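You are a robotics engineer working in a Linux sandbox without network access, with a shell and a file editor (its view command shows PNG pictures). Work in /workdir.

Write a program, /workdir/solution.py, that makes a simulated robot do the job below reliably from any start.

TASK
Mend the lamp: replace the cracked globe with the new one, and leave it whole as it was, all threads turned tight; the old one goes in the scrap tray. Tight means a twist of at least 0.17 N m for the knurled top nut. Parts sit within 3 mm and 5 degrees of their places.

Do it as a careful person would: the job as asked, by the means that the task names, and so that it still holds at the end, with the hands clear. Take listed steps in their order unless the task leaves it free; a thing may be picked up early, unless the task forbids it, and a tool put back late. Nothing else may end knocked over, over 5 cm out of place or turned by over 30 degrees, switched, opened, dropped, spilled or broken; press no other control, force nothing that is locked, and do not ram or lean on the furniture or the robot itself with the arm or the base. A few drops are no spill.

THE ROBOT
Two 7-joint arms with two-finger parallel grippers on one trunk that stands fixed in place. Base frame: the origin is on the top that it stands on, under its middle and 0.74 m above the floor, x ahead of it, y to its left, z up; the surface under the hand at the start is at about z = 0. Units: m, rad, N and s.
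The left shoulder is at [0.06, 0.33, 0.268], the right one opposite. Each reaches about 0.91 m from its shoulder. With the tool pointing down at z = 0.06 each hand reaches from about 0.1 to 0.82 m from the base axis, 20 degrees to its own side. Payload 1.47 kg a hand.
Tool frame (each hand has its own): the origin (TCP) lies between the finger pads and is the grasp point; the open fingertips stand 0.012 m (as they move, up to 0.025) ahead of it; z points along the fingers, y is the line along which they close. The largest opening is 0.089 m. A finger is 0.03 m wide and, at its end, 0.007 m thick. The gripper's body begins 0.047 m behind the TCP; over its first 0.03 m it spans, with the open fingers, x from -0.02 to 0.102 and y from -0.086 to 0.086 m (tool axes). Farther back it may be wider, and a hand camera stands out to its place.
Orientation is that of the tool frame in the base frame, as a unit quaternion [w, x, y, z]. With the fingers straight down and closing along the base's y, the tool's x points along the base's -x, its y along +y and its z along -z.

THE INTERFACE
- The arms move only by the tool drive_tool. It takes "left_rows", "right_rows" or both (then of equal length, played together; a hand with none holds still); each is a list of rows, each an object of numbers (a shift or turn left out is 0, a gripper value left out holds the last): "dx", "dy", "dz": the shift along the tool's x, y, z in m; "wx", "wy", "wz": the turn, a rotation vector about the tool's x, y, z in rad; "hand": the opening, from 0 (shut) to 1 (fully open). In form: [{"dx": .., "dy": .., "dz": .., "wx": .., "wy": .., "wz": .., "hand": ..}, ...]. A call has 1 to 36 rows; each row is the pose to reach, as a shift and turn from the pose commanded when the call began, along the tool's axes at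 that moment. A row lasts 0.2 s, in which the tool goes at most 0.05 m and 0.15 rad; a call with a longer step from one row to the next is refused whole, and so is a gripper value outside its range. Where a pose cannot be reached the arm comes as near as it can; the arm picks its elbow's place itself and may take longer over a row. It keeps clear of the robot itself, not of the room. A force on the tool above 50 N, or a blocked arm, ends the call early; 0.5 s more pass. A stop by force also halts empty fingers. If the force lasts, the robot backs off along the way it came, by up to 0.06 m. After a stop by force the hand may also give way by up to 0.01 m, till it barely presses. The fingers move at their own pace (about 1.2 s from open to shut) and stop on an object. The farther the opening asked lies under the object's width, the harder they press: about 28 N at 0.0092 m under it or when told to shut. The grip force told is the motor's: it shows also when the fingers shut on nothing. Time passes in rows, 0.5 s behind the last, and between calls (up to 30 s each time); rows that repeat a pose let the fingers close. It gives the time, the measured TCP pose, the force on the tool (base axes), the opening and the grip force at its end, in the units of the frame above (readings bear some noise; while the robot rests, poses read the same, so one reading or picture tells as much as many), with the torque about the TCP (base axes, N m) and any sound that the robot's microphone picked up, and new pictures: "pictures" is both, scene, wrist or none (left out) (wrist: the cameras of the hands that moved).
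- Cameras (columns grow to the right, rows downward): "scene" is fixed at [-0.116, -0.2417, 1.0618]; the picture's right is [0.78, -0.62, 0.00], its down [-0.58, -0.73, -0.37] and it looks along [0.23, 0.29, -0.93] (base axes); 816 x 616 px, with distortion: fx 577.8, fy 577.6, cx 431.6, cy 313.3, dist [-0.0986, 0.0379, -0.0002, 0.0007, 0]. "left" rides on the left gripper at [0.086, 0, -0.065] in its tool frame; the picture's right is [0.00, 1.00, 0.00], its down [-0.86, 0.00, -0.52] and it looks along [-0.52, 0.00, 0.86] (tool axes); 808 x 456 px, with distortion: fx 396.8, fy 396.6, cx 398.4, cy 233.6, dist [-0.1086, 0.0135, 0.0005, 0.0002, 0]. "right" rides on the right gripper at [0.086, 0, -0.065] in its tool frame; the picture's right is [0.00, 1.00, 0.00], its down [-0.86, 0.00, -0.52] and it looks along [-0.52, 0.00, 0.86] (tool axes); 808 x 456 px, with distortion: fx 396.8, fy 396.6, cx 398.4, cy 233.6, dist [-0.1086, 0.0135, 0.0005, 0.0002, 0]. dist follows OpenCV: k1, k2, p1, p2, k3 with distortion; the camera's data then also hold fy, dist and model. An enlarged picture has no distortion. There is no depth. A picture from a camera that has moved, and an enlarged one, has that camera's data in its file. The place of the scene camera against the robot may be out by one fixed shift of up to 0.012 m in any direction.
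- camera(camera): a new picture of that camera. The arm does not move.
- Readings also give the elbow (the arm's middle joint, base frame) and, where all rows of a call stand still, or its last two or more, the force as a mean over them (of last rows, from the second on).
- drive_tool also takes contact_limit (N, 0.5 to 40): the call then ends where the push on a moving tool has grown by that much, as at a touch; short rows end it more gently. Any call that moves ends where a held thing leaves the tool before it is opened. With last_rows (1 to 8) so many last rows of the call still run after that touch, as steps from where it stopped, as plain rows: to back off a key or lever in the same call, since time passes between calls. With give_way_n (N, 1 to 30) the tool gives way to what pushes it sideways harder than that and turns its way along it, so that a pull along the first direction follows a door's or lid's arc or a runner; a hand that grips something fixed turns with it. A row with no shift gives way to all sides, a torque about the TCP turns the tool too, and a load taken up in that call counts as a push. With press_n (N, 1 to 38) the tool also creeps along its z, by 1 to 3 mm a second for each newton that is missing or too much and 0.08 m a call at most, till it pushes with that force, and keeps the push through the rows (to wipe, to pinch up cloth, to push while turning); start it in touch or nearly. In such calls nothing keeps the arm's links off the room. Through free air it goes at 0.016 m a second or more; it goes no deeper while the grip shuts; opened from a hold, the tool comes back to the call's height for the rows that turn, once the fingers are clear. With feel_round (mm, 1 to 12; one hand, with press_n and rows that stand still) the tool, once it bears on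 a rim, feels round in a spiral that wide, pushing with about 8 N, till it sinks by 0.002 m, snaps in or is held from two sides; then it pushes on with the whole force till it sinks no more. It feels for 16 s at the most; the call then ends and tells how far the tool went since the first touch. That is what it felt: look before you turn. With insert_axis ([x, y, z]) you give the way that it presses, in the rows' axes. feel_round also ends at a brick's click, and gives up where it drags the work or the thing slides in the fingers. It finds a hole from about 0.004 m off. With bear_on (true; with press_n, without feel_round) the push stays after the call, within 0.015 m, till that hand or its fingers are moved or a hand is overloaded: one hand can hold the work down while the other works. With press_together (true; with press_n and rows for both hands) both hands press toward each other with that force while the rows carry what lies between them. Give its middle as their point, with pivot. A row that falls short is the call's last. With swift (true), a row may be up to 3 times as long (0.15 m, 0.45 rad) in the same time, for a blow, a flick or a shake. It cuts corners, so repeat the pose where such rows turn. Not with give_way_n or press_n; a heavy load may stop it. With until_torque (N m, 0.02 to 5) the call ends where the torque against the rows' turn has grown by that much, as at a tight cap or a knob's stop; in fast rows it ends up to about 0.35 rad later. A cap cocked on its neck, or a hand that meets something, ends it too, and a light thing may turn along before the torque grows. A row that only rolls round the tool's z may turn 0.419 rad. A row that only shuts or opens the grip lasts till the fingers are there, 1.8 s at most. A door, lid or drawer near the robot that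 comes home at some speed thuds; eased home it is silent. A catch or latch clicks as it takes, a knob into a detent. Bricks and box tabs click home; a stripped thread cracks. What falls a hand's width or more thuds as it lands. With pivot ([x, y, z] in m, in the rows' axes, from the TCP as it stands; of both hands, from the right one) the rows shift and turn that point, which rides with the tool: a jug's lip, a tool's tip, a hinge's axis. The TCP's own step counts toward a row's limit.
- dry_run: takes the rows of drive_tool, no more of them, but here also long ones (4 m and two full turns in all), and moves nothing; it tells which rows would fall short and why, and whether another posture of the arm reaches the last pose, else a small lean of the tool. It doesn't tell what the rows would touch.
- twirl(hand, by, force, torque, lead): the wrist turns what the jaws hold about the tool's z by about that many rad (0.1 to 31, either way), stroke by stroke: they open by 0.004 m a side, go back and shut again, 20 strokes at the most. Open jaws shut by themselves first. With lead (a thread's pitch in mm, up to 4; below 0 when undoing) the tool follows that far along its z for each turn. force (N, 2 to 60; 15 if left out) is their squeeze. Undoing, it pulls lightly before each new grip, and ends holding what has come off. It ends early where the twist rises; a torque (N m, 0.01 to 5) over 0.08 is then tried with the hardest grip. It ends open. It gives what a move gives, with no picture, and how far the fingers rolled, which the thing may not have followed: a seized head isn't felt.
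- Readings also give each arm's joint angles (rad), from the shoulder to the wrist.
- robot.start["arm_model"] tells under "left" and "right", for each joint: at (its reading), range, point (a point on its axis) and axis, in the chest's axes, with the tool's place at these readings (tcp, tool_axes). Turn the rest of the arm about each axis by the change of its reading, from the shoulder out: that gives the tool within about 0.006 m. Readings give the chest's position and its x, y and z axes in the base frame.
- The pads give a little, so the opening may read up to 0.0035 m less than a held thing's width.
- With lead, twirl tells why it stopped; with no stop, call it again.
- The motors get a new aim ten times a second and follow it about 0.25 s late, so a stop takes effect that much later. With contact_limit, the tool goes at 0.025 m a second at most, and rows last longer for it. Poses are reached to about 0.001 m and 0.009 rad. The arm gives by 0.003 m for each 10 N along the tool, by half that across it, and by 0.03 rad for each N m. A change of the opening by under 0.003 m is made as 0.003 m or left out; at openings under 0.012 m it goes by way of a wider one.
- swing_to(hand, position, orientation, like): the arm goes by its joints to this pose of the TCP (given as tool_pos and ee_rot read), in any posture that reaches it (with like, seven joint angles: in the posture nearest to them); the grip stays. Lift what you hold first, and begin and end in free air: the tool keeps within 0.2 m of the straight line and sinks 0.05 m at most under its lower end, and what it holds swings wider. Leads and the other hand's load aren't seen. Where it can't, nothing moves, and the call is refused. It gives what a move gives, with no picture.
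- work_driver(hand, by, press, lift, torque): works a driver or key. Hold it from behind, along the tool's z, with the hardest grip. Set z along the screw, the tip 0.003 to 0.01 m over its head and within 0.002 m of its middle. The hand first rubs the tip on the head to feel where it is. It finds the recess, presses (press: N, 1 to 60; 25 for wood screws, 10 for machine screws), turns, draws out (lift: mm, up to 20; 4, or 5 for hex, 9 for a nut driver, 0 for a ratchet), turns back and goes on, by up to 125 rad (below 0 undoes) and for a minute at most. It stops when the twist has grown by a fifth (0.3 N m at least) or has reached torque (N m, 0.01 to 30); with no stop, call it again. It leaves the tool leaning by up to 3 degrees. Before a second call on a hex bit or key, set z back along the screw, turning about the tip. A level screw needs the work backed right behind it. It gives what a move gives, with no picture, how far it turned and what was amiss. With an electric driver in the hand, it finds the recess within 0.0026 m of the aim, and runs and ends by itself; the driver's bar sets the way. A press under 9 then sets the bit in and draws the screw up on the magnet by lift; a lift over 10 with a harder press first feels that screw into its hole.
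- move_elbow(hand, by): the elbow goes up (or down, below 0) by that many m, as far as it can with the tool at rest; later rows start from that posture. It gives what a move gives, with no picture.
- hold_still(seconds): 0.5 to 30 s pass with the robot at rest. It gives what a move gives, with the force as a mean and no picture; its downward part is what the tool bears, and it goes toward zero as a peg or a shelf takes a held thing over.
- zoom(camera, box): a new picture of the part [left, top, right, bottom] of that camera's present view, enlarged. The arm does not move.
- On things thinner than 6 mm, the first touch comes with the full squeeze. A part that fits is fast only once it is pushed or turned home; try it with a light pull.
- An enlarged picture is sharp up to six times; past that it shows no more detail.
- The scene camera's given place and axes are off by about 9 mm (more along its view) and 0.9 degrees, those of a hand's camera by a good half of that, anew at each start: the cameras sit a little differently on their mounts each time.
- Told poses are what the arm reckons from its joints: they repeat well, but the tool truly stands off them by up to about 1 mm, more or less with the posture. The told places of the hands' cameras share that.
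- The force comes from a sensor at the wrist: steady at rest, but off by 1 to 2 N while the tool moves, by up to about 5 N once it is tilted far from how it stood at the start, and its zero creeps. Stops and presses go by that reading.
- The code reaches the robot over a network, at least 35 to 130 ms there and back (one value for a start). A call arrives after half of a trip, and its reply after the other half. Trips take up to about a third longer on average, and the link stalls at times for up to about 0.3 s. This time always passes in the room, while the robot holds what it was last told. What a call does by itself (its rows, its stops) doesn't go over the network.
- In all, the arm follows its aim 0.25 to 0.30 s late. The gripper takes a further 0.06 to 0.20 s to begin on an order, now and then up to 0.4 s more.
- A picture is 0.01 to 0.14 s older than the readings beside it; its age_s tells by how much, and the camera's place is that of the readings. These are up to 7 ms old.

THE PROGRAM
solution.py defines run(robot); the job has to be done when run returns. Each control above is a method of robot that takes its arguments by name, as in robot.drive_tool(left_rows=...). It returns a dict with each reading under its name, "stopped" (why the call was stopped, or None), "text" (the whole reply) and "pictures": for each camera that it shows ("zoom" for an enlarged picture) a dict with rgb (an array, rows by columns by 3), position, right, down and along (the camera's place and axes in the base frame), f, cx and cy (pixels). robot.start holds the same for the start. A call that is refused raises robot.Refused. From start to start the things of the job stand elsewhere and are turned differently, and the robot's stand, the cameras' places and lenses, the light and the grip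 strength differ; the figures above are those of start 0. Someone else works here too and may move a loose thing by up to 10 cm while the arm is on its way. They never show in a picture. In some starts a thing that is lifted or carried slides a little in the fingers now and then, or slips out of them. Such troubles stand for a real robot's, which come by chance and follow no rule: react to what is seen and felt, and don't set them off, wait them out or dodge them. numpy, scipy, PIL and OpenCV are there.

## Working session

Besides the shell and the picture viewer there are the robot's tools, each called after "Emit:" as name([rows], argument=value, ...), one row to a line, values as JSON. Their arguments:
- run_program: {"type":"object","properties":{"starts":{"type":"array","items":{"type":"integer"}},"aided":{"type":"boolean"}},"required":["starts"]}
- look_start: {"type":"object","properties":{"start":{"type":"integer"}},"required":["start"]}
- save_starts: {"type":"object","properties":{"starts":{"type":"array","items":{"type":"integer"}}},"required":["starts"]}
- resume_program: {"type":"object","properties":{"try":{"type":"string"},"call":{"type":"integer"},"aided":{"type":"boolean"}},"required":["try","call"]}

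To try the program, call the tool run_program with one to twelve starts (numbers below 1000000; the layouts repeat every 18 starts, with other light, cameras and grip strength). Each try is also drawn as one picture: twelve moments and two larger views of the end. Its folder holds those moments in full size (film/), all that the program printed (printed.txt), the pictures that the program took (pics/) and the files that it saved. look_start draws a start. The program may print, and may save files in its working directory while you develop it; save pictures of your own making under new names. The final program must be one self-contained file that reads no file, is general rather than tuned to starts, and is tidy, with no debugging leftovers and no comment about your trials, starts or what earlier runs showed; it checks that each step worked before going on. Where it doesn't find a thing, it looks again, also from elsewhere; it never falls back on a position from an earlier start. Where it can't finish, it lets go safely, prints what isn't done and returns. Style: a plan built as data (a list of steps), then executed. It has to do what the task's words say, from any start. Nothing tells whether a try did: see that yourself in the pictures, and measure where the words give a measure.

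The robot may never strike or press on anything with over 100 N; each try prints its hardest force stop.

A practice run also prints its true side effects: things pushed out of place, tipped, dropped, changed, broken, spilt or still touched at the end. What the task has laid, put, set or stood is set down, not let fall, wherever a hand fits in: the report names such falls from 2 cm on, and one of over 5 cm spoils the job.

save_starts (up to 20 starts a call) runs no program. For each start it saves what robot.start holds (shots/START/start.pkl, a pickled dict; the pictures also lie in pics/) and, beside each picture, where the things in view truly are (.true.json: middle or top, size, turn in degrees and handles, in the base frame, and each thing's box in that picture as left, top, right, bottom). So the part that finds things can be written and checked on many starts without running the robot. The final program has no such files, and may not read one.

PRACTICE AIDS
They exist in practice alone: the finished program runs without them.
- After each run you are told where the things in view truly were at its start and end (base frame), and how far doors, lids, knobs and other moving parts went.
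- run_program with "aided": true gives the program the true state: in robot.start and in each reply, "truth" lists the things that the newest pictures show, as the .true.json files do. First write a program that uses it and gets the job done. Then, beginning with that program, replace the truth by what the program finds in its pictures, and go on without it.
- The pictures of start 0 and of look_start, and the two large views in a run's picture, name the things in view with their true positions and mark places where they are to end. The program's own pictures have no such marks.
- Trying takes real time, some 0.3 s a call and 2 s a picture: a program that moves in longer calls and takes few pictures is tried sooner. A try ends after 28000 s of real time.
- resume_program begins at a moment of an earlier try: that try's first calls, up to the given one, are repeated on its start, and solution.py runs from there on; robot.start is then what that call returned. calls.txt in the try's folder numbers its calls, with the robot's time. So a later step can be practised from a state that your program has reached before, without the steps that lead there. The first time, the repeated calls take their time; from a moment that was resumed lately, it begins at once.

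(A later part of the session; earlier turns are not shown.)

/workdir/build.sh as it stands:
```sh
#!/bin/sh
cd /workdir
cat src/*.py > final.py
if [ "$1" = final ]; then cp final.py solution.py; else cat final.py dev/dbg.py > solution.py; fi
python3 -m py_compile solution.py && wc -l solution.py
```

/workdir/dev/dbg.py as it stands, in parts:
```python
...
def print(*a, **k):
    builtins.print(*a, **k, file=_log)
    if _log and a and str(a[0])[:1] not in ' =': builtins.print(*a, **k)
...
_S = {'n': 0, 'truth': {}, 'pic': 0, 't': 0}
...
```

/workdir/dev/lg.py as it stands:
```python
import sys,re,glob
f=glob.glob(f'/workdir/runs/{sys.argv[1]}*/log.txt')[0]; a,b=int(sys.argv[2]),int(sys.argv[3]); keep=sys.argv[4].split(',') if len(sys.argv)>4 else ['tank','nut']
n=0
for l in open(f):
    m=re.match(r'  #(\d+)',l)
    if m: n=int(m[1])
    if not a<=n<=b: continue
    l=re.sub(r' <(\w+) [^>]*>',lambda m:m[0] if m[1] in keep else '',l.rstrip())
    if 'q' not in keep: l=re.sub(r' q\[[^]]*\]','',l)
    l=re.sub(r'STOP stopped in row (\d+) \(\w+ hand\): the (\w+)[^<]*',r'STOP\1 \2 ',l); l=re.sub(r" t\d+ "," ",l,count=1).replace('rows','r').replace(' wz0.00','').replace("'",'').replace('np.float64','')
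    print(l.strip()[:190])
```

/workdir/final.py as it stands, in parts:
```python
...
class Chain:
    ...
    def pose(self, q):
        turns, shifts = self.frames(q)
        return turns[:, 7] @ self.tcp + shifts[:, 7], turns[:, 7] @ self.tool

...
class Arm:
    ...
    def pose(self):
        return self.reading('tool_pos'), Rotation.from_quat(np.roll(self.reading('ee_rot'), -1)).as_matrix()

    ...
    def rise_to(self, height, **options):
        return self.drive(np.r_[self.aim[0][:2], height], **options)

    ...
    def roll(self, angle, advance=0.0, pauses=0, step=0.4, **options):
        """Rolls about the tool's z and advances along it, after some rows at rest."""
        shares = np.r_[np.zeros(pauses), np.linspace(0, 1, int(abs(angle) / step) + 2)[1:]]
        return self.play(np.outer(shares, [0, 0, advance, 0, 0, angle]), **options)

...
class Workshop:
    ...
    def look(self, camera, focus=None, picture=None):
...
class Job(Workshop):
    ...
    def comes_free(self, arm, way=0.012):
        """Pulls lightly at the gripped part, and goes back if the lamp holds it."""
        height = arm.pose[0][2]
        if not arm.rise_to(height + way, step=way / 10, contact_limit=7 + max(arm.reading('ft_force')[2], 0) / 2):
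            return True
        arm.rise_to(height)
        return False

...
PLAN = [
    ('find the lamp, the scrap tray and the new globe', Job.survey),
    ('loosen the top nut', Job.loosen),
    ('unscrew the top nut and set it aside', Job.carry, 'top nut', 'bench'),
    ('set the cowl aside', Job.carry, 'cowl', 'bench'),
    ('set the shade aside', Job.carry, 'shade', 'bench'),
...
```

View /workdir/dev/m.png

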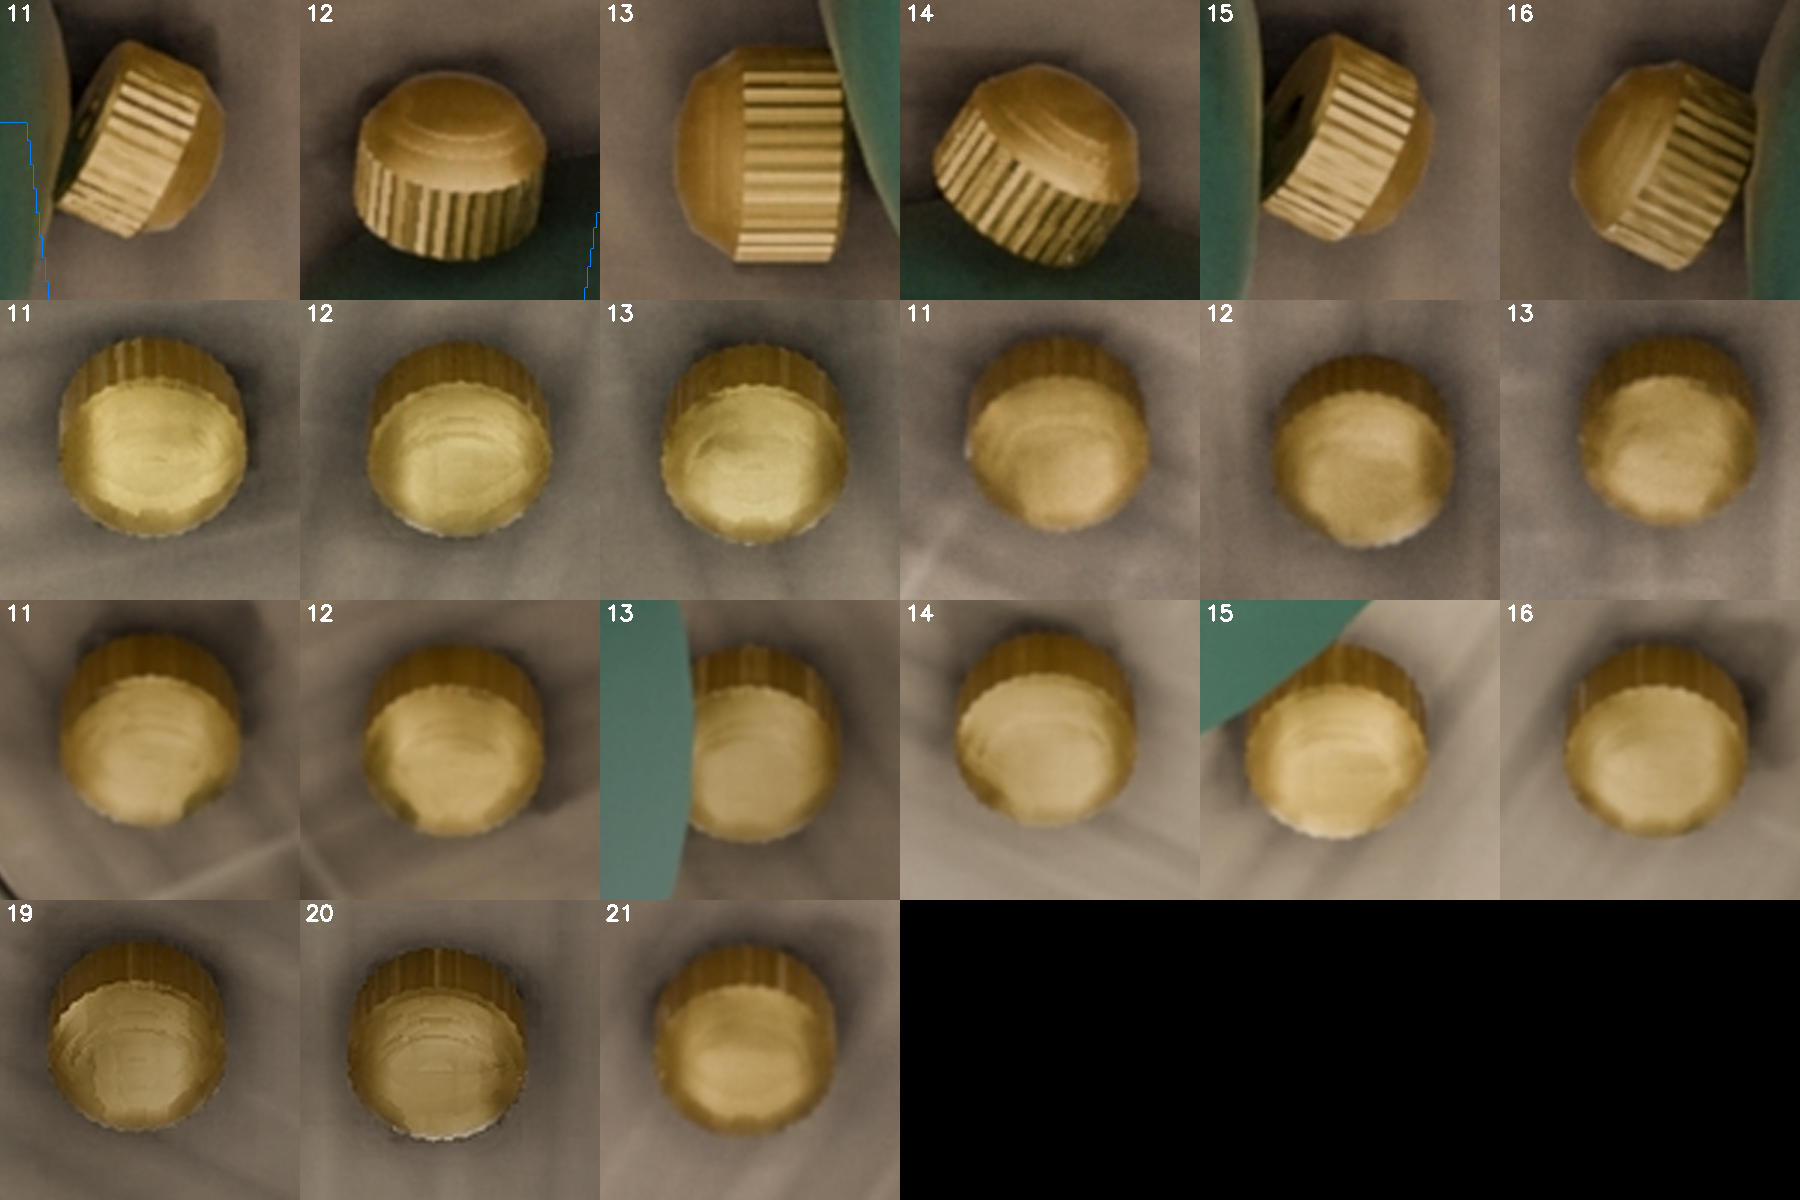

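```bash
cd /workdir && mv dev/inject.py dev/inject_drops.py && cat > dev/resume.txt <<E
$(ls /workdir/runs/045_start77/state_2_*)
_S['n']=162
for a in job.arms: a.aim, a.opening = a.pose, a.width
a=job.arms[0]; a.opening=0.0; a.gripped='top nut'; job.look('scene')
print('FREE?', job.comes_free(a))
if a.pose[0][2] > 0.255: a.rise_to(0.2477, step=0.002, contact_limit=3)
for i in range(8): a.roll(-0.1)
print('FREE?', job.comes_free(a))
del PLAN[:]
E
./build.sh
```

```text
1939 solution.py
```

Emit:
resume_program(try="045_start77", call=162, aided=true)

```text
start 77: the program ran to its end; ended at 286 s after 12 calls; force stops 0; side effects: lamp nut is still touched; picture: runs/046_start77/film.png
truly, at the start (base frame, m): new globe middle [-0.003, -0.195, 0.04], turned -37.0 degrees; lamp shade middle [0.13, -0.15, 0.179], turned -90.0 degrees; vent cowl middle [0.13, -0.15, 0.207], turned -90.0 degrees; knurled top nut middle [0.13, -0.15, 0.224], turned -90.0 degrees; scrap tray top [0.242, 0.165, 0.004], turned -79.0 degrees; lamp leaflet middle [0.511, -0.009, 0.133], turned -89.0 degrees; lamp tank middle [0.13, -0.15, 0.112], turned -90.0 degrees; scrap tray middle [0.242, 0.165, 0.02], turned -79.0 degrees
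truly, at the end (base frame, m): new globe middle [-0.003, -0.195, 0.04], turned -37.0 degrees; lamp shade middle [0.13, -0.149, 0.179], turned -89.0 degrees; vent cowl middle [0.13, -0.149, 0.207], turned -89.0 degrees; knurled top nut middle [0.13, -0.15, 0.244], turned 0.0 degrees; lamp tank middle [0.13, -0.15, 0.112], turned -89.0 degrees; scrap tray middle [0.242, 0.165, 0.02], turned -79.0 degrees; lamp leaflet middle [0.511, -0.009, 0.133], turned -89.0 degrees
FREE? True
FREE? True
The lamp is mended.
real 30 cpu 1 sim 286.0 pics 10 MB 183
```

```bash
cd /workdir && python3 dev/lg.py 046_start77 0 200 nut,tank | cut -c1-200
```

```text
#163 camera {camera: scene}
#164 l r10 {contact: (7.1)} p[129.8 -150.0 259.7] e[0.0 0.0 0.0] r[0 0 0] w23.1/28 F[0.0 -0.1 -1.0] T0.01
FREE? True
#165 l r6 {contact: 3} p[130.2 -150.2 250.4] e[0.4 -0.2 2.7] r[-1 -3 -0] w23.1/28 F[0.1 0.0 -0.8] T0.00 STOP6 force
#166 l r1 wz-0.10  p[129.9 -150.2 250.0] e[0.1 -0.2 -0.4] r[-0 -3 2] w23.1/28 F[0.3 0.6 0.0] T0.00
#167 l r1 wz-0.10  p[130.0 -150.1 249.8] e[0.2 -0.1 -0.6] r[1 -1 3] w23.1/28 F[0.4 0.4 -0.3] T0.00
#168 l r1 wz-0.10  p[129.8 -149.9 250.4] e[0.0 0.1 0.0] r[1 -1 1] w23.1/28 F[-0.3 -0.2 -0.5] T0.00
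#169 l r1 wz-0.10  p[129.8 -149.9 250.0] e[0.0 0.1 -0.4] r[0 1 -3] w23.1/27 F[0.2 0.1 -0.8] T0.01
#170 l r1 wz-0.10  p[129.7 -149.8 249.7] e[-0.1 0.2 -0.7] r[2 -1 -1] w23.1/27 F[0.3 0.5 -0.5] T0.00
#171 l r1 wz-0.10  p[129.7 -149.7 250.2] e[-0.1 0.3 -0.2] r[-6 3 0] w23.1/27 F[0.4 0.2 -0.8] T0.01
#172 l r1 wz-0.10  p[129.7 -150.1 250.0] e[-0.1 -0.1 -0.4] r[-2 2 1] w23.1/28 F[0.3 1.8 0.1] T0.01
#173 l r1 wz-0.10  p[129.8 -150.1 250.0] e[0.0 -0.1 -0.4] r[-2 2 -1] w23.1/28 F[0.2 0.6 -0.5] T-0.01
#174 l r10 {contact: 7.0} p[129.5 -149.7 262.3] e[-0.3 0.3 0.3] r[-2 2 -1] w23.1/28 F[0.0 0.1 -1.0] T0.00
FREE? True
The lamp is mended.
real 30 cpu 1 sim 286.0 pics 10 MB 183
```

```bash
cd /workdir && wc -l src/*.py && cat build.sh && ls dev runs 2>/dev/null | head -150
```

```text
   61 src/a_head.py
  167 src/b_shapes.py
  163 src/c_vision.py
   76 src/d_search.py
  106 src/e_chain.py
   57 src/f_room.py
  149 src/g_route.py
  162 src/h_arm.py
  267 src/i_job.py
  615 src/j_work.py
 1823 total
#!/bin/sh
cd /workdir
cat src/*.py > final.py
if [ "$1" = final ]; then cp final.py solution.py; else cat final.py dev/dbg.py > solution.py; fi
python3 -m py_compile solution.py && wc -l solution.py
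dev:
a.py
ba0.py
caps.py
col.py
cols.pkl
dbg.py
e1.py
e72.py
e73.py
e74.py
e76.py
ed.py
ev.py
ex1.py
ex2.py
ex3.py
ex4.py
ex5.py
ex6.py
ex7.py
ex8.py
exp1.py
exp10.py
exp2.py
exp3.py
exp4.py
exp5.py
exp6.py
exp7.py
exp8.py
exp9.py
expc.py
expd.py
flt.py
hull.pkl
hull.py
hull2.py
hull3.py
hull_f.py
inject_drops.py
k1.py
k2.py
lg.py
lib.py
log.sh
m.png
m2.png
mont.py
n1.py
n2.py
n3.py
o1.txt
o2.txt
prof.py
rect.py
resume.txt
sheet0.png
sheet1.png
sheet2.png
sim.py
slides.py
src_v1
src_v2
src_v3
src_v4
src_v5
summ.py
summ2.py
t1.py
t10.py
t11.py
t12.py
t13.py
t2.py
t3.py
t4.py
t5.py
t6.py
t63.py
t64.py
t65.py
t66.py
t67.py
t68.py
t69.py
t7.py
t70.py
t71.py
t75.py
t77.py
t78.py
t8.py
t9.py
t_on.py
tw.py
vt.py
w1.py
w2.py
wall.py
xl.py
yaw.py

runs:
015_start0
015_start2
016_start2
017_start2
018_start2
019_start2
020_start12
020_start3
021_start3
022_start0
022_start1
022_start12
022_start13
022_start2
022_start23
022_start3
022_start30
022_start31
022_start4
022_start5
022_start9
023_start10
023_start11
023_start13
023_start14
023_start15
023_start16
023_start17
023_start27
023_start31
023_start6
023_start7
023_start8
024_start36
024_start37
024_start41
024_start45
024_start48
024_start49
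025_start45
026_start45
027_start45
028_start45
029_start45
030_start45
031_start45
```

```bash
cd /workdir && cat src/a_head.py src/b_shapes.py
```

```text
"""Mend the lamp: strip it, swap the cracked globe for the new one, and build it up again."""
import itertools
from collections import namedtuple
from contextlib import suppress

import cv2
import numpy as np
from scipy import ndimage
from scipy.sparse.csgraph import dijkstra
from scipy.spatial.transform import Rotation

SIDEWAYS, UP = np.eye(3)[1:]
DOWNWARD = np.diag([-1.0, 1.0, -1.0])
CIRCLE = np.array([(np.cos(a), np.sin(a)) for a in np.arange(20) * np.pi / 10])


class Trouble(Exception):
    """A step did not work out as it should."""


def unit(v):
    return v / np.linalg.norm(v, axis=-1, keepdims=True)


def turned(rotvec):
    return Rotation.from_rotvec(rotvec).as_matrix()


def roll_between(axes, other_axes):
    turn = np.swapaxes(axes, -1, -2) @ other_axes
    return np.arctan2(turn[..., 1, 0], turn[..., 0, 0])


def wrapped(angle):
    return (angle + np.pi) % (2 * np.pi) - np.pi


def facing(headings, slants):
    """The axes of a hand that points down, is turned to each heading and then leans about its closing line."""
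    return turned(np.outer(headings, UP)) @ DOWNWARD @ turned(np.outer(slants, SIDEWAYS))


def apart(a, b):
    """How far two places are from each other, seen from above."""
    return np.linalg.norm((a - b)[..., :2], axis=-1)


def ramp(x, low, high):
    return np.clip((x - low) / (high - low), 0, 1)


def frame_of(axis):
    """Three axes as columns, the last along the given one."""
    first = unit(np.cross([0, 1, 0] if abs(axis[1]) < 0.9 else [1, 0, 0], axis))
    return np.column_stack([first, np.cross(axis, first), axis])


def fingertip(width):
    """How far the fingertips stand ahead of the TCP at this opening."""
    return np.sqrt(0.055 ** 2 - (width / 2 - 0.009) ** 2) - 0.030


# ---------------------------------------------------------------- shapes

WOOD, GREEN, BRASS, SLATE, GLASS, AMBER, BLUE, STEEL = range(8)


class Solid:
    """A body of revolution. Its outline is (radius, height) in mm, anticlockwise; creases are corners that show."""

    def __init__(self, colour, outline, creases=()):
        self.colour = colour
        self.r, self.z = np.array(outline, float).T / 1000
        self.radius, self.height, self.bore = self.r.max(), self.z.max(), self.r.min()
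        self.crease = np.isin(np.arange(len(outline)), creases)
        self.dr, self.dz = np.roll(self.r, -1) - self.r, np.roll(self.z, -1) - self.z
        section = np.zeros((int(self.height * 4000) + 5, int(self.radius * 4000) + 5), np.uint8)
        cv2.fillPoly(section, [np.round(np.c_[self.r, self.z] * 4000 + [0, 2]).astype(np.int32)], 1)
        self.section = cv2.erode(section, np.ones((5, 5), np.uint8)).astype(bool)

    def holds(self, points):
        row = np.clip(points[..., 2] * 4000 + 2.5, 0, self.section.shape[0] - 1).astype(int)
        column = np.minimum(np.hypot(points[..., 0], points[..., 1]) * 4000 + 0.5, self.section.shape[1] - 1)
        return self.section[row, column.astype(int)]

    def edges(self, eye):
        """Points and tangents of the lines that an eye sees on it, all in its own frame."""
        reach, bearing = np.hypot(eye[0], eye[1]), np.arctan2(eye[1], eye[0])
        points, tangents = [], []
        for i in np.flatnonzero(self.r > 0.001):
            angle = np.linspace(0, 2 * np.pi, int(24 + 1200 * self.r[i]), endpoint=False)
            before, after = (self.dz[k] * (reach * np.cos(angle - bearing) - self.r[i])
                             > self.dr[k] * (eye[2] - self.z[i]) for k in (i - 1, i))
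            angle = angle[(before | after) if self.crease[i] else (before != after)]
            points.append(np.c_[self.r[i] * np.cos(angle), self.r[i] * np.sin(angle), self.z[i] + 0 * angle])
            tangents.append(np.c_[-np.sin(angle), np.cos(angle), 0 * angle])
        for i in np.flatnonzero((self.dz > 0.001) & (self.r > 0.001)):
            graze = (self.r[i] + self.dr[i] / self.dz[i] * (eye[2] - self.z[i])) / max(reach, 1e-6)
            count = int(1 + np.hypot(self.dr[i], self.dz[i]) / 0.004)
            for angle in bearing + np.array([1, -1]) * np.arccos(graze) if abs(graze) < 1 else ():
                flat = np.array([np.cos(angle), np.sin(angle), 0])
                side = self.dr[i] * flat + self.dz[i] * UP
                points.append(self.r[i] * flat + self.z[i] * UP + np.outer((np.arange(count) + 0.5) / count, side))
                tangents.append(np.tile(unit(side), (count, 1)))
        return np.vstack(points), np.vstack(tangents)


class Body:
    """Solids that move as one, each as (solid, height of its foot), with the place of the foot and the axis."""

    def __init__(self, solids, foot, axis=UP):
        self.solids, self.foot, self.axis = solids, np.array(foot, float), np.array(axis, float)
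        self.radius = max(solid.radius for solid, _ in solids)
        self.height = max(solid.height + lift for solid, lift in solids)
        self.colour = solids[0][0].colour
        self.hollow = min(solid.bore for solid, _ in solids) > 0.01

    @property
    def middle(self):
        return self.foot + self.axis * self.height / 2

    @property
    def bottom(self):
        solid = self.solids[0][0]
        return self.foot[2] + np.min(solid.z * self.axis[2] - solid.r * np.linalg.norm(self.axis[:2]))

    def moved(self, shift, turn=(0, 0, 0)):
        axis = turned(turn) @ self.axis if np.any(turn) else self.axis
        return Body(self.solids, self.middle + shift - axis * self.height / 2, axis)

    def hides(self, points, eye):
        """Which of the points it hides from the eye."""
        axes = frame_of(self.axis)
        start, way = (points - self.foot) @ axes, unit(eye - points) @ axes
        steps = np.cumsum(np.linspace(0.0005, 0.004, 120))
        path = start[:, None] + way[:, None] * steps[:, None]
        return np.any([solid.holds(path - lift * UP).any(1) for solid, lift in self.solids], 0)

    def edges(self, eye):
        """Points, tangents, outward directions and colours of its lines."""
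        axes = frame_of(self.axis)
        found = []
        for solid, lift in self.solids:
            points, tangents = solid.edges((eye - self.foot) @ axes - lift * UP)
            outward = points - UP * solid.height / 2
            found.append(((points + lift * UP) @ axes.T + self.foot, tangents @ axes.T, outward @ axes.T,
                          np.full(len(points), solid.colour)))
        return [np.concatenate(column) for column in zip(*found)]

    def rings(self, radii, heights):
        ring = CIRCLE @ frame_of(self.axis)[:, :2].T
        return self.foot + np.multiply.outer(radii, ring) + np.multiply.outer(heights, self.axis)[:, None]

    def gaps(self, points):
        """How far the points are from the cylinder that holds it."""
        along = (points - self.foot) @ self.axis
        aside = np.linalg.norm(points - self.foot - along[..., None] * self.axis, axis=-1)
        return np.hypot(np.maximum(aside - self.radius, 0), along - np.clip(along, 0, self.height))

    def mouths(self):
        return self.rings([self.solids[0][0].bore] * 2, [0, self.height])

    def patches(self):
        """Convex sets of points that draw it from the foot up, each with its colour."""
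        for solid, lift in self.solids:
            rings = self.rings(solid.r, solid.z + lift)
            for i in np.flatnonzero(solid.dz > 0):
                yield solid.colour, rings[i:i + 2].reshape(-1, 3)


class Tray(Body):
    """The scrap tray, as a block turned by a yaw."""
    axis, radius, height, hollow, colour = UP, 0.107, 0.04, False, BLUE

    def __init__(self, foot, yaw):
        self.foot, self.yaw = np.array(foot, float), yaw

    def moved(self, shift, turn=(0, 0, 0)):
        return Tray(self.foot + shift, self.yaw + turn[2])

    def beyond(self, points):
        """How far the points lie outside its walls, seen from above."""
        return (abs((points - self.foot) @ turned(self.yaw * UP))[..., :2] - (0.082, 0.062)).max(-1)

    def gaps(self, points):
        return np.hypot(np.maximum(abs(self.beyond(points)) - 0.003, 0), np.maximum(points[..., 2] - self.height, 0))

    def patches(self):
        corners = np.array(list(itertools.product((-0.084, 0.084), (-0.064, 0.064), (0, self.height))))
        yield BLUE, self.foot + corners @ turned(self.yaw * UP).T


TANK = Solid(GREEN, [(0, 0), (60, 0), (60, 32), (56.5, 45), (44, 55), (20, 63), (0, 63)])
GALLERY = Solid(BRASS, [(0, 0), (20, 0), (20, 26.5), (35, 26.5), (35, 39), (32, 39), (32, 31), (0, 31)], (4, 5))
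ROD = Solid(STEEL, [(0, 0), (3, 0), (3, 127), (1.6, 130.5), (0, 130.5)])
GLOBE = [(26, 0), (29, 0), (29, 80), (26, 80)]
NEW_GLOBE, OLD_GLOBE = Solid(GLASS, GLOBE, (2, 3)), Solid(AMBER, GLOBE, (2, 3))
SHADE = Solid(GREEN, [(3.8, 0), (59, 0), (59, 1.2), (22, 27), (22, 43), (3.8, 43)], (4, 5))
COWL = Solid(SLATE, [(3.8, 0), (27, 0), (27, 8.9), (10, 14), (3.8, 14)], (2, 4))
NUT = Solid(BRASS, [(0, 0), (11, 0), (12, 1), (12.05, 11.7), (7.1, 18.8), (0, 18.8)], (3,))


# Heights of a part's foot on the lamp (seat), where it first meets the lamp on its way down (entry), how far over
# its seat it may seem to stand and yet be home (leeway), and the height of the TCP over its foot (grip);
# the width that the jaws read on it, and the opening to go round it with.
Part = namedtuple('Part', 'solid seat entry leeway grip width opening')
PARTS = {
    'cracked globe': Part(OLD_GLOBE, 0.094, 0.103, 0.003, 0.088, 0.057, 0.089),
    'new globe': Part(NEW_GLOBE, 0.094, 0.103, 0.003, 0.088, 0.057, 0.089),
    'shade': Part(SHADE, 0.157, 0.185, 0.006, 0.0527, 0.0435, 0.068),
    'cowl': Part(COWL, 0.200, 0.2245, 0.006, 0.024, 0.0528, 0.074),
    'top nut': Part(NUT, 0.214, 0.2245, 0.0017, 0.0278, 0.024, 0.045),
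}
ROD_TIP, THREAD_START, THREAD_PITCH, TRAY_FLOOR = 0.2245, 0.2201, 0.001, 0.004


def lamp_with(names, foot):
    return Body([(TANK, 0), (GALLERY, 0.063), (ROD, 0.094)] + [PARTS[name][:2] for name in names], foot)


def part_at(name, foot, axis=UP):
    return Body([(PARTS[name].solid, 0)], foot, axis)


def part_lying(name, place, tilt, heading):
    """The part as it rests on a place, with its axis tilted from upright toward a heading."""
    body = part_at(name, place).moved(0, turned(heading * UP) @ SIDEWAYS * tilt)
    return body.moved((place[2] - body.bottom) * UP)
```

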